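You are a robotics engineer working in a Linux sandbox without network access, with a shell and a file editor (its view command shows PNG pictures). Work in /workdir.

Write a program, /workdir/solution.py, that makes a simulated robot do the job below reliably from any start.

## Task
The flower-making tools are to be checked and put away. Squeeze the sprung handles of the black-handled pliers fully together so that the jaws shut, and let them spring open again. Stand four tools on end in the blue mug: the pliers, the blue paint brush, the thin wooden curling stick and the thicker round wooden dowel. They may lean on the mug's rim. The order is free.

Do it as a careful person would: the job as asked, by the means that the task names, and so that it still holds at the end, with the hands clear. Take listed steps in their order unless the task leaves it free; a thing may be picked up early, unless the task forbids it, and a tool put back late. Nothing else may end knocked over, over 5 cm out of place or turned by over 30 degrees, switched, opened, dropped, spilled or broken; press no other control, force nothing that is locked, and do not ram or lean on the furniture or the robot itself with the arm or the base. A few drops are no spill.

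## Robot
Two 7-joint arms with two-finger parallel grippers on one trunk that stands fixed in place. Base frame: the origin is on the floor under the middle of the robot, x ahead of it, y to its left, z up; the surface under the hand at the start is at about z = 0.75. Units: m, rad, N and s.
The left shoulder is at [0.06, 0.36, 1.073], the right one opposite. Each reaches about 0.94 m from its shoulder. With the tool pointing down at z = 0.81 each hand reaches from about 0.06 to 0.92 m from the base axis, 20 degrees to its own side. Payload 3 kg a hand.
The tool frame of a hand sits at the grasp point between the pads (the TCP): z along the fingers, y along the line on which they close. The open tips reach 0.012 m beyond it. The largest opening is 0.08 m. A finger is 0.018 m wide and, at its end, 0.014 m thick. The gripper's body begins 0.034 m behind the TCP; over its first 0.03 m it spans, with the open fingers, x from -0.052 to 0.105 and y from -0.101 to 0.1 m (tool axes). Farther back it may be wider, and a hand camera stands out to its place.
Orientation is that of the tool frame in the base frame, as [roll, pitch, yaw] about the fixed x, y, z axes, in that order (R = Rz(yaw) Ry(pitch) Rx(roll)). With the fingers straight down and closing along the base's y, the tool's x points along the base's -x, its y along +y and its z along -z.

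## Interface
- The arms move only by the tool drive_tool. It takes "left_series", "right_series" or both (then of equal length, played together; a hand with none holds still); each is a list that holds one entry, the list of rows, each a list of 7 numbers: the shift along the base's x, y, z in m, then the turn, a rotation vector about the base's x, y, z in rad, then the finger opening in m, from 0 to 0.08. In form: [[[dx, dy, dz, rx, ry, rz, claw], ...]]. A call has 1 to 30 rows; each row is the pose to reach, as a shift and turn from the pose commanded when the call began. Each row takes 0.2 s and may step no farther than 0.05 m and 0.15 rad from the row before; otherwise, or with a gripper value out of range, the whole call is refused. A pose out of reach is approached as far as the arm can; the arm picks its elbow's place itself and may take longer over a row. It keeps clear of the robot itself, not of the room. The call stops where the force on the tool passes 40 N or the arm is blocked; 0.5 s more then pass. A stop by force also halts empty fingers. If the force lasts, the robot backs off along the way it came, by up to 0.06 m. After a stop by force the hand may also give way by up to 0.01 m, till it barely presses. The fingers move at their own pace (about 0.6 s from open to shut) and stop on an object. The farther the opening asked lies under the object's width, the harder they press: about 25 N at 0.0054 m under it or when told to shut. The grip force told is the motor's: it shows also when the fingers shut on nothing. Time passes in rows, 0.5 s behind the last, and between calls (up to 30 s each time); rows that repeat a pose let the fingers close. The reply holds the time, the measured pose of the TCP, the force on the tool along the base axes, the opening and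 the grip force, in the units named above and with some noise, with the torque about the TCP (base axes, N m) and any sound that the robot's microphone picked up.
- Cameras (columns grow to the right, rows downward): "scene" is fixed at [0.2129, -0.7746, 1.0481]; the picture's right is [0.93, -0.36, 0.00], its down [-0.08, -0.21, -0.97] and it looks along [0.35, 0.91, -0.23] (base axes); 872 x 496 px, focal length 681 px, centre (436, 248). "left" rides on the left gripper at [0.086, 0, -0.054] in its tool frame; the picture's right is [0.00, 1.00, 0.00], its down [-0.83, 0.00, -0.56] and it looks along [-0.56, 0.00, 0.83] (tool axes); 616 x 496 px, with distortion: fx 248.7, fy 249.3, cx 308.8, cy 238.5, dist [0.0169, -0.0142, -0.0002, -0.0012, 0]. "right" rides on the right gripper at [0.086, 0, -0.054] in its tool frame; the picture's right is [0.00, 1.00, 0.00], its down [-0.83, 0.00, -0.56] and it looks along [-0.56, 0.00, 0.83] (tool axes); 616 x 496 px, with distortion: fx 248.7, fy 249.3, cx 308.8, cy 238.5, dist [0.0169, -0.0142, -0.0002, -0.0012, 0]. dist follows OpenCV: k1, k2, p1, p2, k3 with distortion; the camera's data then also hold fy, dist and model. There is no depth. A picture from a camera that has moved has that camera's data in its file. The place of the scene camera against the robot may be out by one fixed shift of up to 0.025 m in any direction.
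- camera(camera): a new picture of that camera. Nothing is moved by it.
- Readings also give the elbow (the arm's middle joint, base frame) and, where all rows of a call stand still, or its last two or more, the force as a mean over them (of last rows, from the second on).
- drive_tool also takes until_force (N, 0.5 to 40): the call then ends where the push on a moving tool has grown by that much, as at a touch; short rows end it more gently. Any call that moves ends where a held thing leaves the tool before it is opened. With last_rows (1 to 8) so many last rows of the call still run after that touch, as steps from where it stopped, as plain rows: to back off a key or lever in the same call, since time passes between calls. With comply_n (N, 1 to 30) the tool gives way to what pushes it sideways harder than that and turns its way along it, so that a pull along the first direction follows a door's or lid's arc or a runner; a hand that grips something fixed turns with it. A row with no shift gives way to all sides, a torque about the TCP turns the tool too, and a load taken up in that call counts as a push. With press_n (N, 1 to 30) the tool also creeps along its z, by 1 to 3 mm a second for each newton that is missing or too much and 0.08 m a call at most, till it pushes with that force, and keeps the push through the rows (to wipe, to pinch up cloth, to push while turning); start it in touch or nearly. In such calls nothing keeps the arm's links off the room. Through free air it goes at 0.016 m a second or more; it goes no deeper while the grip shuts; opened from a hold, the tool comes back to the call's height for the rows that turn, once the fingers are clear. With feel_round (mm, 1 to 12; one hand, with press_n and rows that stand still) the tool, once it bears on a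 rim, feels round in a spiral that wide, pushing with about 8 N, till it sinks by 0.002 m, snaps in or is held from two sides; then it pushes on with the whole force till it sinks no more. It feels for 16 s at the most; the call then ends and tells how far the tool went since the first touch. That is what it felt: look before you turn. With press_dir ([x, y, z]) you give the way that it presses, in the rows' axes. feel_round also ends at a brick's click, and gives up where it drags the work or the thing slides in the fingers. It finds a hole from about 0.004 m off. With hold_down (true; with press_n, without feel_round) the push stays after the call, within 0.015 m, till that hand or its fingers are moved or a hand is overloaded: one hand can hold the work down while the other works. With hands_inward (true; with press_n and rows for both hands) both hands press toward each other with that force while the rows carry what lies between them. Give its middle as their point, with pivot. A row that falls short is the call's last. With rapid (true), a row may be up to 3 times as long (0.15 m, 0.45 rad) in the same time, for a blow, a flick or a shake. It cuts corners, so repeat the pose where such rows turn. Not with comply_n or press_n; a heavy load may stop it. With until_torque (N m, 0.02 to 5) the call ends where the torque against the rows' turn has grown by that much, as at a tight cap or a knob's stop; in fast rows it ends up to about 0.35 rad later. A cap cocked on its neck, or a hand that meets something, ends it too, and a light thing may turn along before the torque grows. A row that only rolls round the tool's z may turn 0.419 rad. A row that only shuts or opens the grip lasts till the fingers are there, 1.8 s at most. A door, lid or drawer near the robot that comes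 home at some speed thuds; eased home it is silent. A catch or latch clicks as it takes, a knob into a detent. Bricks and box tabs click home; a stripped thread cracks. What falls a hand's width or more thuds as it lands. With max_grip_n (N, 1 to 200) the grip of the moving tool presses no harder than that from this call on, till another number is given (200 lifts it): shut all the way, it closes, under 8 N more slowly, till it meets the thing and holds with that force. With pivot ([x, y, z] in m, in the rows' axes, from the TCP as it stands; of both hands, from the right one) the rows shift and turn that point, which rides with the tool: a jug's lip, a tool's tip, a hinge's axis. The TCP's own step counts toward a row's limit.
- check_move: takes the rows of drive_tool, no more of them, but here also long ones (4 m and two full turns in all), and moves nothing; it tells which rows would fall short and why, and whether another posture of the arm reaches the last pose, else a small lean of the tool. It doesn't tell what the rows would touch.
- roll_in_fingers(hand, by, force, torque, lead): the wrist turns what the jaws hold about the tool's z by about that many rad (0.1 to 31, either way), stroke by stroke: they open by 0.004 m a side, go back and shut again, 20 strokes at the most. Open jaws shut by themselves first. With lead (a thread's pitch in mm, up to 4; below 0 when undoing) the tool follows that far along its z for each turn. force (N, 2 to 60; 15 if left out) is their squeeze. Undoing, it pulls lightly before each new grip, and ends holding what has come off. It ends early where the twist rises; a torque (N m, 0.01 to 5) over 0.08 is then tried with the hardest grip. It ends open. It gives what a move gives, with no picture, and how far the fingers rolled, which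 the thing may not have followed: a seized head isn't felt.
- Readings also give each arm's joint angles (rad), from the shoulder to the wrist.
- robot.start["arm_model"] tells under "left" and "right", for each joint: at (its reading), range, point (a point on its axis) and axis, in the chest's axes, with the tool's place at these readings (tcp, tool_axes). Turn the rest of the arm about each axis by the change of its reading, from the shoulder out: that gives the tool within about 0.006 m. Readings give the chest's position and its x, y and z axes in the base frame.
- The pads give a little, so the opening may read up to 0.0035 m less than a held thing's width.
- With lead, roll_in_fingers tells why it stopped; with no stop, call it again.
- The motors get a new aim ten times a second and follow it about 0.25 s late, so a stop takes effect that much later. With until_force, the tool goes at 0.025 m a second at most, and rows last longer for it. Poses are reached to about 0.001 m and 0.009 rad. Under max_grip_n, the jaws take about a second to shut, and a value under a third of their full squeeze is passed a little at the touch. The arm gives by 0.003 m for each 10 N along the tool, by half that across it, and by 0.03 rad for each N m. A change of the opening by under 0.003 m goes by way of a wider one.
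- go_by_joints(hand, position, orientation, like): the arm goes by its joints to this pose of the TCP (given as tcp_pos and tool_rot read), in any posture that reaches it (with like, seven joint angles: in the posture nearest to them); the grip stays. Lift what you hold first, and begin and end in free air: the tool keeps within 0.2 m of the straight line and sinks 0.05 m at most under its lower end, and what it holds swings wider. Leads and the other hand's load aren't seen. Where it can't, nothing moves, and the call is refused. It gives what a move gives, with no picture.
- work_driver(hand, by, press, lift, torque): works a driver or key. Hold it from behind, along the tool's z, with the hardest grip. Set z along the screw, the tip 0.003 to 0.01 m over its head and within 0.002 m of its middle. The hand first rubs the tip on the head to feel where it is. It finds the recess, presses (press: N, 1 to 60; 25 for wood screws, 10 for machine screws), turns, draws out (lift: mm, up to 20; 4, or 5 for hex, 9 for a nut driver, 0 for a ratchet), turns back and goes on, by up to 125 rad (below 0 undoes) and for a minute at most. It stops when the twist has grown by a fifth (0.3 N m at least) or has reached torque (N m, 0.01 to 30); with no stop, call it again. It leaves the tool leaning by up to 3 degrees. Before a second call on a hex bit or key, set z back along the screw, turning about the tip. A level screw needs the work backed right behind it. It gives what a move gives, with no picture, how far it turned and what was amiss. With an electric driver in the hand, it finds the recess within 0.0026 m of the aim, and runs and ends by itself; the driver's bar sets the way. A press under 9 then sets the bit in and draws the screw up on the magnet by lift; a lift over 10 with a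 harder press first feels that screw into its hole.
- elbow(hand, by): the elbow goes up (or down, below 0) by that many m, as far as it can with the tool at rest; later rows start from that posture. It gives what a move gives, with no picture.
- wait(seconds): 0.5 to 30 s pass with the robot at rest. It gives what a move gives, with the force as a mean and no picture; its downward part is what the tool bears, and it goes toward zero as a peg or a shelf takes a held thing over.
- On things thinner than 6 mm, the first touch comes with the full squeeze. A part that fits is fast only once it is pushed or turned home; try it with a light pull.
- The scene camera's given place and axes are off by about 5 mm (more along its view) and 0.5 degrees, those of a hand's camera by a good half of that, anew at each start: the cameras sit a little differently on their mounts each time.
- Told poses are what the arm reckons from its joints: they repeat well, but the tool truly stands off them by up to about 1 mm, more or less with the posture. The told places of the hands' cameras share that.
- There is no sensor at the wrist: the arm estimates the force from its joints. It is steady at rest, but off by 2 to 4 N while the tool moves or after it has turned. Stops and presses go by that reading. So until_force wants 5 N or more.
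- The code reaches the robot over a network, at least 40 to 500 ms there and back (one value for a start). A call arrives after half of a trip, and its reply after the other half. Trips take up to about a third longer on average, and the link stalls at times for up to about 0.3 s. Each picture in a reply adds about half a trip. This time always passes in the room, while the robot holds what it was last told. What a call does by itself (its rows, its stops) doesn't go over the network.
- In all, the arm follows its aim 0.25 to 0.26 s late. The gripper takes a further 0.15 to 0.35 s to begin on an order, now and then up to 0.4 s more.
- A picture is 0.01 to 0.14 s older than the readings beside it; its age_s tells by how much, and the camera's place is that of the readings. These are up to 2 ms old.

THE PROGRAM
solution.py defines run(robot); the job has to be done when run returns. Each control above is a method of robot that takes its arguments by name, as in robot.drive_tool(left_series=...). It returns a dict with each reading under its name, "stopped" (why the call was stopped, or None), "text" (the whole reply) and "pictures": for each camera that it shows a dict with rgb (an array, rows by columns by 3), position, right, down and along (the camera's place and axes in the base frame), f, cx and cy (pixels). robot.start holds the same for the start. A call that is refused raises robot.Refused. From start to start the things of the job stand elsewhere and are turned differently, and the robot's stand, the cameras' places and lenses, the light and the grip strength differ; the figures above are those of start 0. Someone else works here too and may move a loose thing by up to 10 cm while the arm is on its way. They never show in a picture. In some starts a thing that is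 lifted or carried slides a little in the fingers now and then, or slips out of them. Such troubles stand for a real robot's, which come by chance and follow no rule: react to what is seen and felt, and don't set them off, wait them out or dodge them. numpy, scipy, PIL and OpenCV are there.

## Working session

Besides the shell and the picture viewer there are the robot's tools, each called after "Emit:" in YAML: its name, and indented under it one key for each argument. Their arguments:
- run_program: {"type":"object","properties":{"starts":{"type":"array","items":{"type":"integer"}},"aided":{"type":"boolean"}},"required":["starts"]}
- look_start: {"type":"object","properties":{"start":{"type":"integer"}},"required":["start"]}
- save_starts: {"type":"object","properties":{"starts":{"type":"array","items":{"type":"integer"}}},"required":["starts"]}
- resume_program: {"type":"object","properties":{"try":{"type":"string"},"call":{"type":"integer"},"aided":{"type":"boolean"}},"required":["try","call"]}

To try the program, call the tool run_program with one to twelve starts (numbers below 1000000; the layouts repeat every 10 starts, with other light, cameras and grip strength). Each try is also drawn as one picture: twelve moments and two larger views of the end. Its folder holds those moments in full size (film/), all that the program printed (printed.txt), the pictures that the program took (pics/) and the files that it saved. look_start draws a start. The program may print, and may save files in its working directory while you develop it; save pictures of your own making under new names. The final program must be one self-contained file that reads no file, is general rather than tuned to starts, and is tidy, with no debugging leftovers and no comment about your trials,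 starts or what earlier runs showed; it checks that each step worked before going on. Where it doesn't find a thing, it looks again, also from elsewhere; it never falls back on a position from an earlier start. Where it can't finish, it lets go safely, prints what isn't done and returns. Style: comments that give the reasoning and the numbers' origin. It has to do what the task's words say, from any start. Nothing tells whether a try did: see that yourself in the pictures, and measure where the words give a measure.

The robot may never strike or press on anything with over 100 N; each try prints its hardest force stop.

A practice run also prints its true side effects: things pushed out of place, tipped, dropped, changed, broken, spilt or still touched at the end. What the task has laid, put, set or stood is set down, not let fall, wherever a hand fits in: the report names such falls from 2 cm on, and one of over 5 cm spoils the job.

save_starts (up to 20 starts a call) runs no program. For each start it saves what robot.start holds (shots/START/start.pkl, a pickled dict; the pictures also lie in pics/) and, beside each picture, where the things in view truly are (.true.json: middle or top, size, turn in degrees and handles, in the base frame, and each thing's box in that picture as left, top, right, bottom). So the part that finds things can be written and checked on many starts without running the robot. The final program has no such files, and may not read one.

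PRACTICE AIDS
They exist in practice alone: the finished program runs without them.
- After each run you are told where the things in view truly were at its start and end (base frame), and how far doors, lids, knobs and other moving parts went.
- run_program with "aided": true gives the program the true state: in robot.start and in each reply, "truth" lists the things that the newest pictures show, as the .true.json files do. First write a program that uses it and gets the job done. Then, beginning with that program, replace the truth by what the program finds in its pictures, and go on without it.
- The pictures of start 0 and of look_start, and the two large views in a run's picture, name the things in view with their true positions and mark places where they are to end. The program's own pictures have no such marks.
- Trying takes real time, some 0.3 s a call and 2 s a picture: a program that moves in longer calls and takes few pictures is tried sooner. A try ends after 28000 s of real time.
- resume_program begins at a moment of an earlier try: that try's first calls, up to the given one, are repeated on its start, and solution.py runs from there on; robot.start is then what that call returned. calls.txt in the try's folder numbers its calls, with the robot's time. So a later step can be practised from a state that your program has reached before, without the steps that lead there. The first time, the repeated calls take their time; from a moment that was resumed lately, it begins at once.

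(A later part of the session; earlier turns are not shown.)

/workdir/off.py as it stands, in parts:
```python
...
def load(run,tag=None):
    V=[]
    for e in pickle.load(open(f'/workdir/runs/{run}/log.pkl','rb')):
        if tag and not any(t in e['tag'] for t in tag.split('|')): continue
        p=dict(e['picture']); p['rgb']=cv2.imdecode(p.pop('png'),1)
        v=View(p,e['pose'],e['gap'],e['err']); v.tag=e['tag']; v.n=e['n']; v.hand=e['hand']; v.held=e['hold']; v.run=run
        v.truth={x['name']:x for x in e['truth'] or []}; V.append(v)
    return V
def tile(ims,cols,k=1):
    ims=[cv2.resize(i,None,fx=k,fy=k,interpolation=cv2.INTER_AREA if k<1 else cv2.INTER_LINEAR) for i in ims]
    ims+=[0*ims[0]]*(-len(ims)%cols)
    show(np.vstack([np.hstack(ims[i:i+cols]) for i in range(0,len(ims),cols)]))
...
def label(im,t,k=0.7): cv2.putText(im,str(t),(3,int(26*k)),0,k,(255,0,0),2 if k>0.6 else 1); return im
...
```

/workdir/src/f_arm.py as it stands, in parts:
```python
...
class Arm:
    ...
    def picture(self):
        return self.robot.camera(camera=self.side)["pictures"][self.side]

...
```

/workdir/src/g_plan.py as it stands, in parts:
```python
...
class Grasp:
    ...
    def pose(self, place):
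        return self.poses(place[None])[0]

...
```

```bash
cd /workdir && cat src/h_job.py src/z_debug.py; cat build.sh tr.sh brief.py off.py ed.py mont.py
```

```text
# -------------------------------------------------------------------------------------- the job

class Job:
    def __init__(self, robot):
        self.robot = robot
        self.arms = [Arm(robot, side) for side in ("left", "right")]
        self.room = None
        self.lying = []             # (tool, place) of those on the table
        self.stowed = []            # those in the mug
        self.squeezed = False
        self.spots = [np.zeros(2)]  # where the next tool may go, from the mug's axis
        self.areas = dict.fromkeys(TOOLS, 0)      # how much of each kind last showed in the mug
        self.taken_at = None        # the pose of the last grip
        self.tried = []             # the grasps that have not brought their tool into the mug

    def missing(self):
        known = self.stowed + [tool for tool, _ in self.lying]
        return [tool for tool in dict.fromkeys(TOOLS) if known.count(tool) < TOOLS.count(tool)]

    def rest(self, but=None):
        for arm in self.arms:
            if arm is not but:
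                arm.go_to_rest()

    def sweep(self, arm, x):
        """A row of views over this arm's half of the table, 0.1 apart for the stereo."""
        self.rest(but=arm)
        arm.opening = 0.08
        shots = []
        for y in sorted(arm.sign * np.linspace(0.05, 0.65, 7), key=abs,
                        reverse=bool(abs(arm.pose[1]) > 0.35)):
            arm.go(np.array([x, y, 1.08, 0, 8 * DEG, 0]))
            shots.append((arm.picture(), arm.pose, arm.gap))
        arm.mount_error = find_mount_error([shot[0] for shot in shots])
        return sorted((View(*shot, arm.mount_error) for shot in shots), key=lambda v: v.origin[1])

    def survey(self):
        """Find the mug, the obstacles and the lying tools; sweep from elsewhere if any is amiss."""
        rows, mug = [], None
        for x in (0.55, 0.7, 0.44):
            rows += [self.sweep(arm, x) for arm in self.arms]
            views = sum(rows, [])
            table = TableTop(views, Grid(MAP_LOW, MAP_HIGH, CELL))
            self.lying = [(tool, place) for tool in dict.fromkeys(TOOLS)
                          for place, _ in find_lying(table, tool, TOOLS.count(tool))]
            mug = find_mug(views, MAP_LOW, MAP_HIGH)
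            if mug is not None and not self.missing():
                break
        self.rest()
        if mug is None:
            raise Trouble("no upright blue mug is to be seen")
        for tool, _ in self.lying:
            if (self.stowed + [t for t, _ in self.lying]).count(tool) > TOOLS.count(tool):
                self.stowed.remove(tool)
        self.room = Room(rows, table, mug, self.lying)
        for tool in self.stowed + self.missing():
            self.room.add_to_mug(tool)

    def find_again(self, view, tool, place, within):
        """A tool's place as this view shows it, or None."""
        grid = Grid(place[:2] - within - 0.11, place[:2] + within + 0.11, 0.001)
        finds = [find for find, _ in find_lying(TableTop([view], grid), tool, TOOLS.count(tool))
                 if np.linalg.norm(find[:2] - place[:2]) < within
                 and all(np.linalg.norm(find[:2] - at[:2]) > 0.02 for other, at in self.lying
                         if other is tool)]
        if not finds:
            return None
        found = min(finds, key=lambda find: np.linalg.norm(find[:2] - place[:2]))
        ends = 2 if tool is ROD else 1
        return np.r_[found[:2], place[2] + wrap(ends * (found[2] - place[2])) / ends]

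    def follow_mug(self, view):
        """Take the mug's place from a view; gives how far it has moved, or NaN if it isn't seen."""
        before = self.room.mug
        mug = find_mug([view], before[:2] - MOVED, before[:2] + MOVED)
        if mug is None:
            return np.nan
        self.room.mug = np.r_[mug[:2], before[2]]
        return np.linalg.norm(mug[:2] - before[:2])

    def hover_over(self, tool, place):
        """Come down over a tool, anew if it or the mug has moved; gives the grasp and its place."""
        for _ in range(4):
            grasp, place = choose_grasp(self.room, self.arms, tool, place, self.lying, self.tried)
            arm = grasp.arm
            self.rest(but=arm)
            arm.opening = 0.08                            # wide open, the fingers hide no tool
            for height in (OVERVIEW, HOVER):
                arm.travel(self.room, grasp.pose(place) + height)
                view, before = arm.look(), place
                place = self.find_again(view, tool, place, MOVED)
                if place is None:
                    self.tried.append(grasp)
                    raise Trouble("it is no longer where it was seen")
                if (np.any(np.abs(place - before) > [0.015, 0.015, 8 * DEG])
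                        or height is OVERVIEW and self.follow_mug(view) > 0.02):
                    break
            else:
                return grasp, place
        raise Trouble("it shows elsewhere at each look")

    def touch_table(self, arm, pose):
        """Go down till the fingertips feel the table, and ease off."""
        tight = np.min(arm.clearances(self.room, pose[None], arm.opening)) < 0.02
        arm.go(pose + (HOVER if tight else 0.03 * UP), step=0.02)
        if not arm.go(pose + 0.004 * UP, step=0.004, feel=True):
            arm.go(pose - 0.012 * UP, step=0.001, feel=True)
        if arm.pose[2] > pose[2] + 0.004:
            raise Trouble("the hand met something above the table")
        arm.go(arm.pose + 0.001 * UP)

    def squeeze(self, arm, place):
        """Shut the lying pliers and let them open; gives their place afterwards."""
        arm.fingers(0)
        gap = arm.gap
        arm.fingers(0.08)
        if not 0.038 < gap < 0.047:             # the handles span 0.045 when the jaws meet
            raise Trouble(f"the fingers closed to {gap:.3f} m on the handles")
        arm.go(arm.pose + HOVER)
        place = self.find_again(arm.look(), PLIERS, place, 0.05)      # its marks are the open handles
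        if place is None:
            raise Trouble("the handles are not seen to have sprung open")
        self.squeezed = True
        return place

    def take(self, tool, place):
        grasp, place = self.hover_over(tool, place)
        self.tried.append(grasp)
        arm = grasp.arm
        arm.opening = grasp.grip.opening
        if tool is PLIERS and grasp.grip == tool.grips[0] and not self.squeezed:
            self.touch_table(arm, grasp.pose(place))
            place = self.squeeze(arm, place)
        self.touch_table(arm, grasp.pose(place))
        arm.fingers(0)
        if not grasp.grip.gaps[0] < arm.gap < grasp.grip.gaps[1]:
            raise Trouble(f"the fingers closed to {arm.gap:.3f} m")
        arm.hold, self.taken_at = grasp.hold(tool), grasp.pose(place)
        return grasp

    def lay_down(self, arm, pose):
        arm.travel(self.room, pose + HOVER)
        self.touch_table(arm, pose)
        arm.release()
        arm.go(arm.pose + HOVER)

    def approach_mug(self, arm):
        """Bring the held tool to where both it and the mug are seen; gives the yaw to go in at."""
        room, hold = self.room, arm.hold

        def reachable(yaw):
            look, *way = way_in(room, hold, self.spots[0], yaw)
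            return arm.can_go([*arm.route(room, arm.pose, look, hold), *way])

        for _ in range(4):
            yaw = next(filter(reachable, (yaw for _, yaw in mug_yaws(room, arm, hold))), None)
            if yaw is None:
                break
            arm.travel(room, way_in(room, hold, self.spots[0], yaw)[0])
            view = arm.look()
            hold.measure(view)
            moved = self.follow_mug(view)
            if np.isnan(moved):
                raise Trouble("the mug is no longer where it was seen")
            if moved < 0.02 and reachable(yaw):
                return yaw
        raise Trouble("the hand can't bring it upright over the mug")

    def lower_into_mug(self, arm, yaw):
        """Tells if the foot got down to the mug's floor; if not, the tool is drawn out again."""
        room, hold = self.room, arm.hold
        _, over, entry, _ = way_in(room, hold, self.spots[0], yaw)
        arm.travel(room, over)
        arm.go(entry, step=0.02)
        hold.measure(arm.look())
        _, over, entry, floor = way_in(room, hold, self.spots[0], yaw)
        arm.go(entry, step=0.01)
        # A foot that lands on the rim swings aside with too little force to be felt. A third of
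        # the way down that shows, and the camera still sees the foot and the far wall behind it.
        if not arm.go(entry + (floor - entry) / 3, step=0.003, feel=True):
            view, foot = arm.look(), hold.axis()[-1]
            hold.measure(view)
            wall = room.mug[:2] + MUG_INNER * heading(yaw + np.linspace(-1.2, 1.2, 25))
            if (np.linalg.norm(hold.axis()[-1] - foot) < 0.02
                    and np.nansum(1 - greyness(view.sample(at_height(wall, RIM - 0.006)))) < 18):
                if not arm.go(floor + 0.01 * UP, step=0.003, feel=True):
                    arm.go(floor - 0.005 * UP, step=0.0015, feel=True)
                if arm.pose[2] < floor[2] + 0.01:         # twice the error of the foot's place
                    return True
        arm.go(arm.pose + UP * (over[2] - arm.pose[2]), step=0.015)
        return False

    def stand_in_mug(self, arm):
        for _ in range(4):
            if self.lower_into_mug(arm, self.approach_mug(arm)):
                arm.release()
                back = np.r_[placed(arm.pose, [0, 0, -0.045]), arm.pose[3:]]
                arm.go(back, back + 0.09 * UP, step=0.02)
                return
            self.spots.append(self.spots.pop(0))
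        raise Trouble("it did not get down to the mug's floor")

    def new_in_mug(self, nearby=None):
        """Look straight into the mug; gives the kinds of tool that show more than last time."""
        room, options = self.room, []
        for arm, turn in itertools.product(self.arms, np.arange(-90, 91, 30) * DEG):
            pose = np.array([0, 0, 0, arm.bearing(room.mug) + turn, 12 * DEG, 0])
            pose[:3] = np.r_[room.mug[:2], RIM + 0.22] - placed(pose, [0.086, 0, -0.054])
            cost = arm.cost(room, pose[None], 0.08, mug=False)[0] + 0.1 * abs(pose[3] - arm.pose[3])
            options.append((cost + 0.7 * (arm is not nearby), arm, pose))
        _, arm, pose = min(options, key=lambda option: option[0])
        self.rest(but=arm)
        arm.opening = 0.08
        arm.travel(room, pose)
        view = arm.look()
        room.mug[:2], _ = fit_mug([view], room.mug[:2], 0.02)
        opening = Opening(view, room.mug)
        before, self.areas = self.areas, {tool: opening.area(tool) for tool in self.areas}
        self.spots = opening.free_spots()
        # The stick, which is the thinnest, covers about 25 square millimetres of the lip.
        return [tool for tool in before if self.areas[tool] > before[tool] + 10]

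    def put_away(self, tool, place):
        for _ in range(3):
            grasp = self.take(tool, place)
            if grasp.stopover is None:
                break
            place = grasp.stopover
            self.lay_down(grasp.arm, grasp.pose(place))
            self.rest()
        else:
            raise Trouble("no stopover brought it within reach of the mug")
        self.stand_in_mug(grasp.arm)
        self.room.add_to_mug(tool)
        if tool not in self.new_in_mug(grasp.arm):
            raise Trouble("it doesn't show in the mug")
        self.stowed.append(tool)
        self.tried.clear()
        self.rest()

    def let_go(self):
        """Put back what a hand still holds, and bring both hands to rest."""
        patiently = contextlib.suppress(Trouble, self.robot.Refused)
        for arm in self.arms:
            for again in (False, True, True):
                with patiently:
                    if arm.hold and again:
                        arm.go_to_rest()
                    if arm.hold:
                        self.lay_down(arm, self.taken_at)
            with patiently:
                if arm.opening == 0:
                    arm.release()
                arm.go_to_rest()

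    def do(self):
        """Work till a survey finds no more tool on the table; any trouble leads to a new one."""
        def failures(item):
            return sum(away_from(*item, place[:2]) < 0.03 for place in begun)

        begun = []
        for _ in range(12):
            try:
                self.survey()
                if self.missing():                        # one that slipped may have gone in
                    self.stowed += [tool for tool in self.new_in_mug() if tool in self.missing()]
                    self.rest()
                if all(failures(item) > 4 for item in self.lying):
                    return
                self.lying.sort(key=lambda item: max(1, failures(item)))     # the stubborn go last
                while self.lying:
                    tool, place = self.lying.pop(0)
                    begun.append(place)
                    print(f"Putting away the {tool.name}.")
                    self.put_away(tool, place)
            except (Trouble, self.robot.Refused) as trouble:
                print(f"Trouble: {trouble}.")
                self.let_go()


def run(robot):
    job = Job(robot)
    job.do()
    undone = [] if job.squeezed else ["squeezing the pliers"]
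    undone += [f"standing the {tool.name} in the mug" for tool in dict.fromkeys(TOOLS)
               if job.stowed.count(tool) < TOOLS.count(tool)]
    print("Not done: " + "; ".join(undone) if undone else "All four tools stand in the mug.")


# ---- development logging
import pickle, sys, traceback, builtins
_run = run
_LOG, _TXT = [], []
def _note(*a): _TXT.append(" ".join(str(x) for x in a))
def print(*a): builtins.print(*a); _note("##", *a)
class _Proxy:
    def __init__(s, robot): s._r = robot; s.start = robot.start; s.Refused = robot.Refused; s.n = 0
    def __getattr__(s, name):
        f = getattr(s._r, name)
        def call(**k):
            fr = sys._getframe(1); chain = []; arm = fr.f_locals.get("self")
            while fr and fr.f_code.co_name != "do": chain.append(fr.f_code.co_name); fr = fr.f_back
            tag = "<".join(chain[:4]); s.n += 1
            try: r = f(**k)
            except s.Refused as e: _note(s.n, tag, "REFUSED", e); raise
            h = arm.side
            if name == "camera":
                p = dict(r["pictures"][h]); p["png"] = cv2.imencode(".png", p.pop("rgb"))[1]
                _LOG.append(dict(n=s.n, tag=tag, hand=h, picture=p, pose=arm.pose.copy(), gap=arm.gap, err=arm.mount_error.copy(), truth=r.get("truth"),
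                                 hold=arm.hold and (arm.hold.tool.name, arm.hold.grip.at, arm.hold.fit.copy())))
                _note(s.n, tag, h)
            elif name == "check_move": _note(s.n, tag, h, r["text"][:260])
            else:
                e = Rotation.from_euler("xyz", r[h + "_tool_rot"]) * Rotation.from_euler("y", -np.pi)
                _note(s.n, tag, h, f"t={r['time_s']}", r[h + "_tcp_pos"], np.round(e.as_euler("ZXY", degrees=True)[[0, 2, 1]]), "F", r[h + "_force"], "gap", r[h + "_finger_gap"], r[h + "_grip_force"],
                      "q", np.round(r[h + "_joint angles"], 1), r["stopped"] or "", r.get("heard") or "", [l for l in r["text"].split("\n") if "short" in l or "reach" in l] or "")
            return r
        return call
def _wrap(owner, name, fmt):
    f = owner[name] if isinstance(owner, dict) else getattr(owner, name)
    def g(*a, **k):
        r = f(*a, **k); _note("   >", name, fmt(r, *a)); return r
    owner.__setitem__(name, g) if isinstance(owner, dict) else setattr(owner, name, g)
_wrap(globals(), "choose_grasp", lambda r, *a: (r[0].arm.side, r[0].grip.at, r[0].backward, round(r[0].pitch / DEG), round(r[0].roll / DEG), r[0].stopover, r[1]))
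for _n in ("find_lying", "find_mug", ): _wrap(globals(), _n, lambda r, *a: r)
_wrap(Hold, "measure", lambda r, h, *a: (r, h.fit / [1, DEG, DEG, 1]))
_wrap(Opening, "free_spots", lambda r, o: (r[0], [int(o.area(t)) for t in TOOLS[:3]]))
_wrap(Job, "lower_into_mug", lambda r, j, arm, yaw: (r, "foot over floor", round(placed(arm.pose, arm.hold.axis()[-1])[2] - MUG_FLOOR, 4)))
def run(robot):
    np.set_printoptions(suppress=True, precision=4, linewidth=200)
    try: _run(_Proxy(robot))
    except Exception: print(traceback.format_exc())
    finally:
        pickle.dump(_LOG, open("log.pkl", "wb")); open("trace.txt", "w").write("\n".join(_TXT) + "\n")
#!/bin/bash
cd /workdir
if [ "$1" = final ]; then cat src/[a-y]_*.py > solution.py; else cat src/[a-z]_*.py > solution.py; fi
python3 -c "import ast;ast.parse(open('solution.py').read())" && wc -l solution.py
#!/bin/bash
# tr.sh RUN FROM TO : compact trace
awk -v a=$2 -v b=$3 '{ if ($1 ~ /^[0-9]+$/) n=$1; if (n>=a && n<=b) print }' /workdir/runs/$1/trace.txt | grep -v sweep | sed -E 's/array//g; s/ +/ /g; s/<(put_away|take|stand_in_mug|look|g)\b//g; s/([0-9]+\.[0-9]{2})[0-9]{6,}/\1/g; s/stopped in row ([0-9]+) \([a-z]+ hand\): /STOP \1 /; s/the force on the tool changed by as much as was asked/touch/; s/; the commanded pose is now the measured one//' | cut -c1-${4:-230}
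import sys,re,glob
for d in sorted(sum([glob.glob(f'/workdir/runs/{a}') for a in sys.argv[1:]],[]),key=lambda d:(d.split('_start')[0],int(d.split('start')[1]))):
    o=[]
    for l in open(d+'/trace.txt'):
        n=lambda s:[float(x) for x in re.findall(r'-?\d+\.\d*',s)]
        if '> choose_grasp' in l:
            m=re.search(r"\('(\w)\w+', (\S+), (\w)\w+, (\d+), (-?\d+), (None|array\(.*?\)), array\((.*)\)\)",l); p=n(m[7])
            o.append(f"{m[1].upper()}{float(m[2])*1e3:.0f}{'b'*(m[3]=='T')}/{m[4]}{'r'*(m[5]!='0')}{'>' if m[6]!='None' else ''}@{p[0]:.2f},{p[1]:.2f}")
        elif '> measure' in l: v=n(l); o.append(f"{v[2]:.0f}"+('?' if v[0]<100 else ''))
        elif 'lower_into_mug (' in l: o.append('ok' if 'True' in l else 'OUT')
        elif l.startswith('## Put'): o.append('|')
        elif l.startswith('## ') and 'All four' not in l: o.append('['+l[3:60].strip()+']')
        elif 'passed its limit' in l: o.append('FORCE@'+l.split()[0])
    print(d.split('/')[-1],' '.join(o))
import pickle,sys,glob,time,os
exec(''.join(open(f).read() for f in sorted(glob.glob('/workdir/src/[a-y]_*.py'))))
np.set_printoptions(suppress=True,precision=3,linewidth=200)
def pose_of(r,h):
    R=Rotation.from_euler('xyz',r[h+'_tool_rot'])*Rotation.from_euler('y',-np.pi); y,ro,pi=R.as_euler('ZXY')
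    return np.r_[r[h+'_tcp_pos'],y,pi,ro]
def load_old(run,s):
    L=pickle.load(open(f'/workdir/runs/{run}/log.pkl','rb')); L0=pickle.load(open(f'/workdir/runs/004_start{s}/log.pkl','rb'))
    err={h:find_mount_error([r['pictures'][h] for t,hh,r in L0 if t=='sweep' and hh==h]) for h in('left','right')}
    V=[]
    for t,h,r in L:
        if t=='move': m=r
        elif h!='scene':
            v=View(r['pictures'][h],pose_of(m,h),m[h+'_finger_gap'],err[h]); v.tag=t; v.hand=h; v.truth={x['name']:x for x in r['truth']}; V.append(v)
    return V
def g8(z): return np.repeat(np.clip(z*255,0,255).astype(np.uint8)[...,None],3,2)
def show(im): cv2.imwrite('/tmp/m.png',np.ascontiguousarray(im[...,::-1]))
def true_place(T,n):
    t=T[n]
    if 'pliers' in n:
        a=(t["yaw"]+1.2)*DEG; return np.r_[np.array(T["pliers handle"]["pivot"][:2])-0.0185*heading(a),a]
    return np.r_[t['centre'][:2],(t['yaw']+180)*DEG]
def place_err(p,q,sym=False):
    d=p[:2]-q[:2]; a=wrap(p[2]-q[2])
    if sym: a=wrap(2*a)/2
    return np.round([d@heading(q[2])*1e3,d@heading(q[2]+np.pi/2)*1e3,a/DEG],1)
def load(run,tag=None):
    V=[]
    for e in pickle.load(open(f'/workdir/runs/{run}/log.pkl','rb')):
        if tag and not any(t in e['tag'] for t in tag.split('|')): continue
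        p=dict(e['picture']); p['rgb']=cv2.imdecode(p.pop('png'),1)
        v=View(p,e['pose'],e['gap'],e['err']); v.tag=e['tag']; v.n=e['n']; v.hand=e['hand']; v.held=e['hold']; v.run=run
        v.truth={x['name']:x for x in e['truth'] or []}; V.append(v)
    return V
def tile(ims,cols,k=1):
    ims=[cv2.resize(i,None,fx=k,fy=k,interpolation=cv2.INTER_AREA if k<1 else cv2.INTER_LINEAR) for i in ims]
    ims+=[0*ims[0]]*(-len(ims)%cols)
    show(np.vstack([np.hstack(ims[i:i+cols]) for i in range(0,len(ims),cols)]))
def dots(im,px,col=(255,0,0),r=2):
    for p in np.reshape(px,(-1,2)):
        if np.isfinite(p).all() and np.abs(p).max()<5000: cv2.circle(im,(int(p[0]*16),int(p[1]*16)),int(r*16),col,-1,cv2.LINE_AA,4)
def label(im,t,k=0.7): cv2.putText(im,str(t),(3,int(26*k)),0,k,(255,0,0),2 if k>0.6 else 1); return im
def true_fit(v,name=None):
    """(tool, at, angle, skew, distance of axis from PINCH) of whatever tool is in the fingers"""
    Ri=rotation(v.pose).inv(); out=[]
    for n,tool in(('blue paint brush',BRUSH),('wooden curling stick',ROD),('long wooden dowel',ROD)):
        if n not in v.truth: continue
        t=v.truth[n]; c=Ri.apply(t['centre']-v.pose[:3])-PINCH
        for sg in(1,-1):
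            ti=sg*t['tilt']*DEG; d=Ri.apply(np.r_[heading(t['yaw']*DEG)*np.cos(ti),np.sin(ti)])
            if d@c<0: d=-d
            out.append((np.linalg.norm(c-d*(d@c)),tool,np.array([-(d@c),np.arctan2(d[2],d[0]),d[1]]),n))
    if 'pliers handle' in v.truth and v.gap>0.03:
        c=Ri.apply(v.truth['pliers handle']['pivot']-v.pose[:3])-PINCH; r=np.linalg.norm(c)
        if r<0.095: out.append((0,PLIERS,np.array([0.0205-r,np.arctan2(c[2],c[0]),c[1]/r]),'pliers'))
    o=min(out,key=lambda o:o[0]) if out else None
    return o if o and o[0]<0.012 else None
class FakeRobot: start=pickle.load(open('/workdir/shots/0/start.pkl','rb'))
def surveys(run):
    V=load(run,'sweep'); rows=[sorted(V[i:i+7],key=lambda v:v.origin[1]) for i in range(0,len(V)-6,7)]
    for i,r in enumerate(rows):
        e=find_mount_error([v.picture for v in r]); new=[View(v.picture,v.pose,v.gap,e) for v in r]
        for a,b in zip(new,r): a.truth=b.truth; a.n=b.n
        rows[i]=new
    return [rows[i:i+2] for i in range(0,len(rows)-1,2)]
def truth_of(V):
    T={}
    for v in V: T.update(v.truth)
    return T
def true_mug(T): t=T['spare mug']; return np.r_[t.get('top',t.get('centre'))[:2],t['yaw']*DEG]
def sub(f,a,b):
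    f='/workdir/src/'+f; s=open(f).read(); assert s.count(a)==1,(f,a,s.count(a)); open(f,'w').write(s.replace(a,b))
def between(f,a,b,new):
    f='/workdir/src/'+f; s=open(f).read(); i=s.index(a); j=s.index(b,i) if b else len(s); open(f,'w').write(s[:i]+new+s[j:])
import sys,glob,cv2,numpy as np
fs=sys.argv[3:]; cols=int(sys.argv[1]); k=float(sys.argv[2])
ims=[]
for f in fs:
    im=cv2.imread(f); im=cv2.resize(im,None,fx=k,fy=k,interpolation=cv2.INTER_AREA); cv2.putText(im,f.split('/')[-1][:-4],(3,14),0,0.5,(0,0,255),1); ims.append(im)
h=max(i.shape[0] for i in ims); w=max(i.shape[1] for i in ims)
M=np.zeros((h*((len(ims)+cols-1)//cols),w*cols,3),np.uint8)
for i,im in enumerate(ims): M[i//cols*h:i//cols*h+im.shape[0],i%cols*w:i%cols*w+im.shape[1]]=im
cv2.imwrite('/tmp/m.png',M)
```

```bash
cd /workdir && ls runs/012_start18 runs/012_start18/film; grep -n "slipped" runs/012_start18/trace.txt; ./tr.sh 012_start18 30 75 260
```

```text
runs/012_start18:
calls.txt
film
film.png
log.pkl
pics
printed.txt
solution.py
trace.txt

runs/012_start18/film:
00_0s.png
01_22s.png
02_63s.png
03_85s.png
04_117s.png
05_158s.png
06_227s.png
07_289s.png
08_373s.png
09_462s.png
10_641s.png
11_742s.png
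67:## Trouble: it slipped out of the fingers.
 > find_lying [(([ 0.5455, -0.1785, 1.9897]), 0.79)]
 > find_lying [(([0.6364, 0.1345, 1.4792]), 0.59)]
 > find_lying [(([0.5368, 0.2425, 2.2646]), 0.86), (([ 0.7059, -0.3032, 0.3054]), 0.84)]
 > find_mug [ 0.6944 -0.037 0.5236]
31 go_to_rest<rest<survey right t=37.4 [0.4505, -0.5993, 1.08] [ 0. 0. -0.] F [-1.0, -0.1, 0.5] gap 0.08 0.1 q [ 0. -0.3 -0.5 2.3 -0.2 1.1 -0.4] 
## Putting away the pliers.
32 can_go<choose_grasp<hover_over right every row is in reach
 > choose_grasp ('right', -0.044, False, 30, 0, None, ([ 0.5455, -0.1785, 1.9897]))
33 go<travel<hover_over right t=45.7 [0.5626, -0.2187, 0.9653] [-66. 30. 0.] F [2.3, -0.1, 1.3] gap 0.08 0.1 q [ 0.3 0.2 -0.1 2.2 0.6 1.1 0.9] 
34 picture<hover_over right
 > find_lying [(([ 0.5461, -0.1779, 1.9897]), 0.80)]
 > find_mug [ 0.6954 -0.0354 3.6652]
35 go<travel<hover_over right t=48.0 [0.5638, -0.2183, 0.8338] [-66. 30. -0.] F [2.2, 1.1, 2.5] gap 0.08 0.1 q [ 0.2 0.4 -0.1 2.2 0.7 0.9 0.7] 
36 picture<hover_over right
 > find_lying [(([ 0.547 , -0.1784, 1.9853]), 0.86)]
37 go<touch_table right t=49.7 [0.5642, -0.217, 0.796] [-66. 30. 0.] F [2.2, 0.0, 2.6] gap 0.08 0.1 q [ 0.2 0.5 -0.1 2.1 0.8 0.8 0.7] 
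38 go<touch_table right t=51.7 [0.5641, -0.2183, 0.7685] [-67. 30. -0.] F [-0.9, -1.3, 2.4] gap 0.08 0.1 q [ 0.2 0.6 -0. 2.1 0.8 0.8 0.6] 
39 go<touch_table right t=53.8 [0.5642, -0.2184, 0.7648] [-67. 30. 0.] F [0.8, 1.2, -1.0] gap 0.08 0.1 q [ 0.2 0.6 -0. 2.1 0.8 0.8 0.6] STOP 7 touch; the commanded pose now lies on the row's line, as far along as the tool got 
40 go<touch_table right t=54.7 [0.5645, -0.2182, 0.7659] [-67. 30. 0.] F [0.3, 1.1, -1.1] gap 0.08 0.1 q [ 0.2 0.6 -0. 2.1 0.8 0.8 0.6] 
41 fingers<squeeze right t=56.7 [0.5643, -0.2182, 0.7659] [-66. 30. -0.] F [1.1, 0.3, -2.2] gap 0.0447 20.9 q [ 0.2 0.6 -0. 2.1 0.8 0.8 0.6] thud 
42 fingers<squeeze right t=57.9 [0.5643, -0.2182, 0.7659] [-66. 30. -0.] F [1.3, 0.4, -2.1] gap 0.0798 0.1 q [ 0.2 0.6 -0. 2.1 0.8 0.8 0.6] 
43 go<squeeze right t=59.2 [0.5643, -0.2184, 0.8348] [-66. 30. -0.] F [0.0, 0.2, -2.3] gap 0.0798 0.2 q [ 0.2 0.4 -0.1 2.2 0.7 0.9 0.7] 
44 picture<squeeze right
 > find_lying [(([ 0.546 , -0.1776, 1.9809]), 0.85)]
45 go<touch_table right t=61.0 [0.5633, -0.2177, 0.7956] [-67. 30. 0.] F [0.6, 0.9, -0.6] gap 0.0798 0.0 q [ 0.2 0.5 -0.1 2.2 0.8 0.8 0.7] 
46 go<touch_table right t=63.1 [0.5635, -0.2172, 0.7694] [-66. 30. 0.] F [0.8, 0.1, -0.3] gap 0.0798 0.0 q [ 0.2 0.6 -0. 2.1 0.8 0.8 0.6] 
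47 go<touch_table right t=65.6 [0.5638, -0.2169, 0.7649] [-66. 30. 0.] F [-0.6, 1.2, -0.6] gap 0.0798 0.1 q [ 0.2 0.6 -0. 2.1 0.8 0.8 0.6] STOP 9 touch; the commanded pose now lies on the row's line, as far along as the tool got 
48 go<touch_table right t=66.5 [0.5637, -0.2169, 0.7658] [-66. 30. 0.] F [-0.5, 1.2, -0.7] gap 0.0798 0.0 q [ 0.2 0.6 -0. 2.1 0.8 0.8 0.6] 
49 fingers right t=68.3 [0.5637, -0.2169, 0.7658] [-66. 30. -0.] F [-0.5, 0.0, -1.7] gap 0.0447 20.8 q [ 0.2 0.6 -0. 2.1 0.8 0.8 0.6] thud 
50 can_go<reachable<approach_mug right every row is in reach
51 go<travel<approach_mug right t=72.0 [0.6626, 0.0807, 0.9849] [-33. -10. 0.] F [-3.7, 1.2, -2.7] gap 0.0447 20.5 q [ 0.8 0.7 -0.1 1.3 -0.1 1.1 1.3] 
52 picture<approach_mug right
 > measure (119.40, ([-0.0447, 37.9 , -1.4897, 0.0004]))
 > find_mug [ 0.695 -0.0378 1.9199]
53 can_go<reachable<approach_mug right every row is in reach
54 go<travel<lower_into_mug right t=76.6 [0.7095, -0.0443, 0.9752] [-33. -42. -0.] F [-6.2, 1.2, -0.3] gap 0.0347 0.1 q [ 0.9 0.6 -0.5 1.7 -0.7 0.7 1.6] 
## Trouble: it slipped out of the fingers.
55 fingers<release<let_go right t=78.1 [0.7096, -0.0444, 0.9744] [-33. -42. -0.] F [-6.3, 1.2, 0.1] gap 0.0717 0.1 q [ 0.9 0.6 -0.4 1.7 -0.7 0.7 1.6] 
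56 go<go_to_rest<let_go right t=79.6 [0.7102, -0.044, 1.0797] [-33. -42. -0.] F [-4.2, 1.2, -1.6] gap 0.0717 0.1 q [ 0.9 0.4 -0.4 1.6 -0.6 0.9 1.5] 
57 go_to_rest<let_go right t=83.2 [0.45, -0.6001, 1.0797] [ 0. 0. -0.] F [-2.5, 0.3, -2.8] gap 0.0717 0.0 q [ 0. -0.3 -0.5 2.3 -0.2 1.1 -0.4] 
```

```bash
cd /workdir && ls runs; grep -n "slipped" runs/007_start0/trace.txt;  ./tr.sh 007_start0 30 62 260
```

```text
002_start0
003_start0
004_start0
004_start1
004_start2
004_start3
004_start4
004_start5
004_start6
004_start7
004_start8
004_start9
005_start0
006_start0
006_start1
006_start2
006_start3
007_start0
007_start1
007_start2
007_start3
008_start0
009_start0
010_start10
010_start11
010_start12
010_start13
010_start4
010_start5
010_start6
010_start7
010_start8
010_start9
011_start8
012_start18
012_start20
012_start21
012_start22
012_start23
012_start24
012_start25
012_start26
012_start27
012_start29
66:## Trouble: it slipped out of the fingers.
 > find_mount_error [-0.0017 -0.0008 0.0013]
 > find_lying [(([0.6015, 0.2666, 1.357 ]), 0.81)]
 > find_lying [(([0.4581, 0.1627, 1.2348]), 0.74)]
 > find_lying [(([ 0.5844, -0.3055, -0.0175]), 0.88), (([0.4771, 0.46 , 5.0833]), 0.87)]
 > find_mug [ 0.634 -0.1034 4.5379]
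32 go_to_rest<rest<survey right t=34.3 [0.45, -0.5988, 1.0795] [0. 0. 0.] F [-0.7, 0.5, -1.8] gap 0.08 0.0 q [ 0.1 -0.3 -0.6 2.3 -0.2 1.1 -0.4] 
## Putting away the pliers.
33 can_go<choose_grasp<hover_over left every row is in reach
 > choose_grasp ('left', -0.044, False, 30, 0, None, ([0.6015, 0.2666, 1.357 ]))
34 go<travel<hover_over left t=43.5 [0.5922, 0.2233, 0.8355] [-102. 30. -0.] F [3.5, 3.1, 0.5] gap 0.08 0.0 q [ 0.3 0.4 0. 2.1 -0.8 0.8 -0.8] 
35 picture<find_again<hover_over left
 > find_lying [(([0.6026, 0.2647, 1.3526]), 0.86)]
36 go<touch_table left t=45.0 [0.5939, 0.2236, 0.7902] [-103. 30. 0.] F [3.7, 1.6, 0.4] gap 0.08 0.1 q [ 0.3 0.6 0. 2.1 -0.8 0.8 -0.8] 
37 go<touch_table left t=46.8 [0.593, 0.2218, 0.7687] [-103. 30. 0.] F [-1.0, 0.7, -0.4] gap 0.08 0.0 q [ 0.3 0.6 0. 2.1 -0.8 0.7 -0.7] 
38 go<touch_table left t=48.7 [0.5936, 0.2214, 0.765] [-102. 30. -0.] F [0.4, 0.3, 0.4] gap 0.08 0.0 q [ 0.3 0.6 0. 2.1 -0.8 0.7 -0.7] STOP 7 touch; the commanded pose now lies on the row's line, as far along as the tool got 
39 go<touch_table left t=49.5 [0.5929, 0.223, 0.7659] [-102. 30. -0.] F [0.5, -0.5, 0.3] gap 0.08 0.1 q [ 0.3 0.6 0. 2.1 -0.8 0.7 -0.7] 
40 fingers<squeeze left t=51.2 [0.5933, 0.2222, 0.7662] [-102. 30. 0.] F [0.6, -0.3, 0.8] gap 0.0445 25.2 q [ 0.3 0.6 0. 2.1 -0.8 0.7 -0.7] thud
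41 fingers<squeeze left t=52.4 [0.5933, 0.2222, 0.7662] [-102. 30. 0.] F [0.7, -0.2, 0.8] gap 0.0796 0.0 q [ 0.3 0.6 0. 2.1 -0.8 0.7 -0.7] 
42 go<squeeze left t=53.6 [0.5927, 0.2227, 0.8357] [-102. 30. 0.] F [0.5, 0.8, -0.5] gap 0.0796 0.1 q [ 0.3 0.5 0. 2.1 -0.8 0.8 -0.8] 
43 picture<find_again<squeeze left
 > find_lying [(([0.6036, 0.2662, 1.3614]), 0.86)]
44 go<touch_table left t=55.2 [0.5948, 0.2234, 0.7898] [-102. 30. 0.] F [0.4, 0.1, 0.3] gap 0.0796 0.1 q [ 0.3 0.6 0. 2.1 -0.8 0.8 -0.8] 
45 go<touch_table left t=57.0 [0.5947, 0.2238, 0.7695] [-102. 30. -0.] F [0.1, -0.4, -0.1] gap 0.0796 0.0 q [ 0.3 0.6 0. 2.1 -0.8 0.7 -0.7] 
46 go<touch_table left t=59.2 [0.5951, 0.2239, 0.7649] [-102. 30. -0.] F [-0.7, 0.1, 0.0] gap 0.0796 0.2 q [ 0.3 0.6 0. 2.1 -0.8 0.7 -0.7] STOP 8 touch; the commanded pose now lies on the row's line, as far along as the tool got 
47 go<touch_table left t=60.0 [0.5952, 0.2238, 0.7661] [-102. 30. -0.] F [-1.3, -0.4, 0.4] gap 0.0796 0.0 q [ 0.3 0.6 0. 2.1 -0.8 0.7 -0.7] 
48 fingers left t=61.7 [0.5952, 0.2238, 0.7661] [-102. 30. -0.] F [-1.7, -0.6, 0.5] gap 0.0447 25.0 q [ 0.3 0.6 0. 2.1 -0.8 0.7 -0.7] thud
49 can_go left every row is in reach
50 go<travel left t=65.4 [0.6136, 0.015, 0.9851] [-39. -10. -0.] F [-2.3, -2.6, 0.5] gap 0.0447 24.7 q [ 0.4 0.3 0.2 1.9 -0.1 0.7 -0.1] 
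51 picture left
 > measure (182.61, ([-0.0432, 30. , -2.9794, 0.0019]))
 > find_mug [ 0.635 -0.1038 1.7453]
52 can_go left every row is in reach
53 go<travel left t=69.2 [0.6493, -0.1107, 1.0036] [-39. -50. 0.] F [-3.3, -2.5, 0.0] gap 0.0 19.7 q [ 0.7 0.5 -0. 1.9 -0.2 -0.2 0.2] STOP 9 the held thing left the tool thud
## Trouble: it slipped out of the fingers.
54 fingers<let_go left t=70.3 [0.6489, -0.1107, 1.0046] [-39. -50. 0.] F [-2.7, -3.1, 0.8] gap 0.02 0.1 q [ 0.7 0.5 -0. 1.9 -0.2 -0.2 0.2] 
55 go<go_to_rest<rest<let_go left t=71.5 [0.6494, -0.1107, 1.0798] [-39. -50. 0.] F [-3.8, -2.7, 0.4] gap 0.02 0.1 q [ 0.6 0.4 0.1 1.9 -0.2 -0. 0.2] 
56 go_to_rest<rest<let_go left t=73.9 [0.4492, 0.6, 1.0799] [-0. 0. 0.] F [-5.0, -3.6, 0.7] gap 0.02 0.1 q [-0.2 -0.3 -0.3 2.3 -0.1 1.1 -0.5] 
```

```bash
cd /workdir && cat runs/012_start18/printed.txt; cat > /tmp/a.py <<'E'
from off import *
V=load('012_start18')
vs=[v for v in V if v.n==52]
S=[v for v in V if 'sweep' in v.tag and v.n>57 and v.n<100 and abs(v.pose[1])<0.1]
tile([v.picture['rgb'] for v in vs+S[:3]],2,1.2)
E
python3 /tmp/a.py 2>&1 || PYTHONPATH=/workdir python3 /tmp/a.py
```

```text
Putting away the pliers.
Trouble: it slipped out of the fingers.
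Putting away the pliers.
Trouble: no hand can take it where it lies.
Putting away the pliers.
Trouble: no hand can take it where it lies.
Putting away the paint brush.
Putting away the wooden stick or dowel.
Putting away the wooden stick or dowel.
Putting away the pliers.
Trouble: no hand can take it where it lies.
Putting away the pliers.
Trouble: no hand can take it where it lies.
Putting away the pliers.
Trouble: no hand can take it where it lies.
Not done: standing the pliers in the mug
```

View /tmp/m.png

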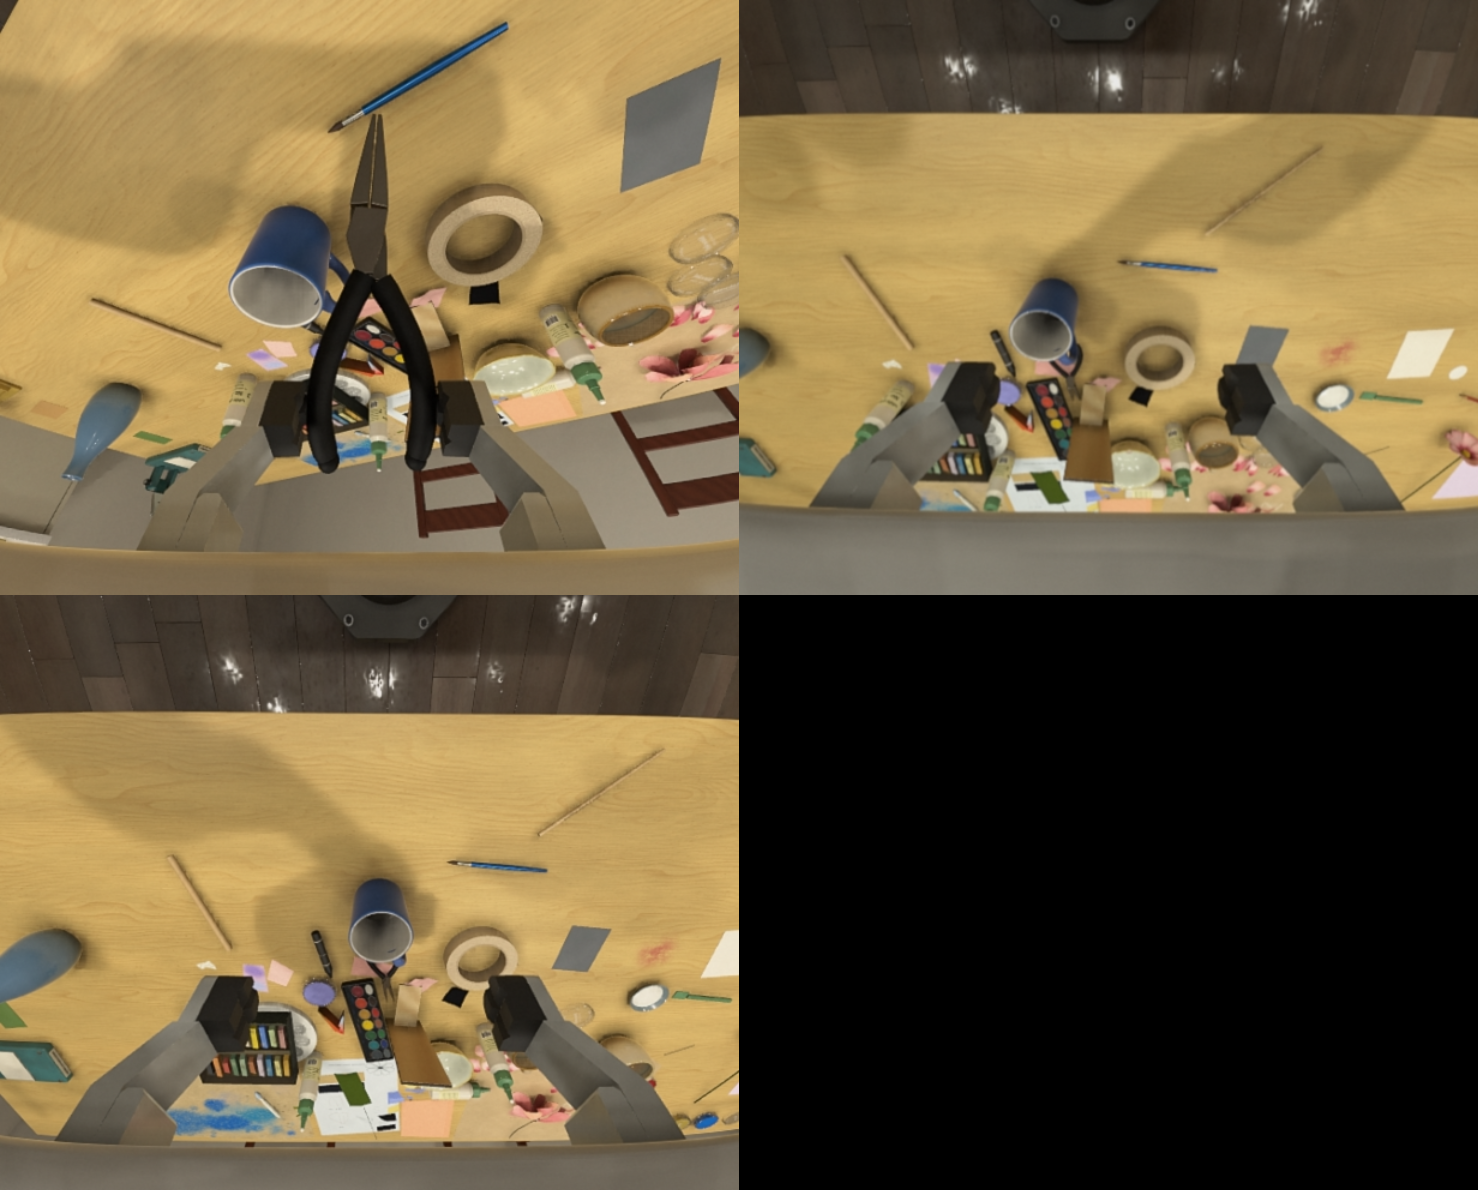

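```bash
cd /workdir && cat > /tmp/a.py <<'E'
from off import *
ims=[]
for r in ['012_start18','007_start0','012_start20','012_start22','012_start23','012_start27']:
    V=[v for v in load(r) if v.held and v.held[0]=='pliers'] if r!='007_start0' else [v for v in load(r) if v.n==51]
    for v in V[:1]:
        im=v.picture['rgb'][290:420,190:430].astype(float)
        im=np.clip(255*(im/255)**0.45,0,255).astype(np.uint8)
        ims.append(label(cv2.resize(im,None,fx=3.2,fy=3.2,interpolation=cv2.INTER_CUBIC),r))
tile(ims,2)
E
PYTHONPATH=/workdir python3 /tmp/a.py
```

```text
Traceback (most recent call last):
  File "/tmp/a.py", line 1, in <module>
    from off import *
  File "/workdir/off.py", line 2, in <module>
    exec(''.join(open(f).read() for f in sorted(glob.glob('/workdir/src/[a-y]_*.py'))))
    ~~~~^^^^^^^^^^^^^^^^^^^^^^^^^^^^^^^^^^^^^^^^^^^^^^^^^^^^^^^^^^^^^^^^^^^^^^^^^^^^^^^
  File "<string>", line 17, in <module>
ModuleNotFoundError: No module named 'cv2'
```

View /tmp/m.png

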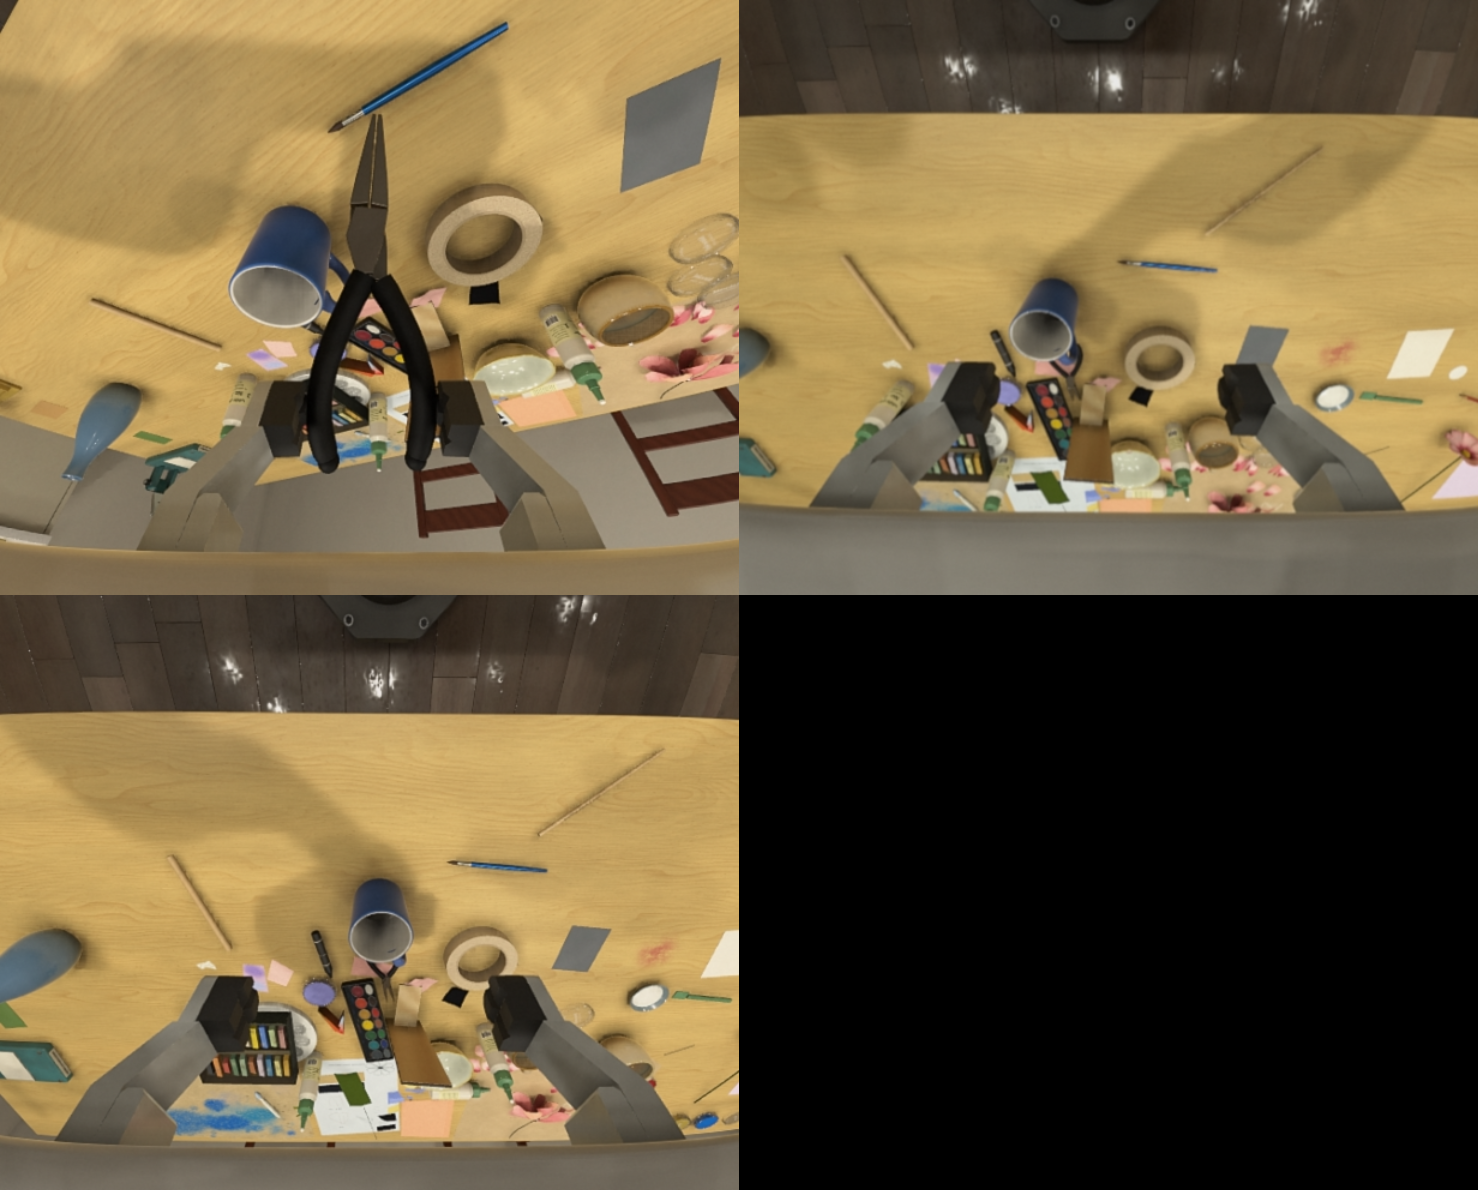

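```bash
cd /workdir && python3 /tmp/a.py
```

```text
(no output)
```

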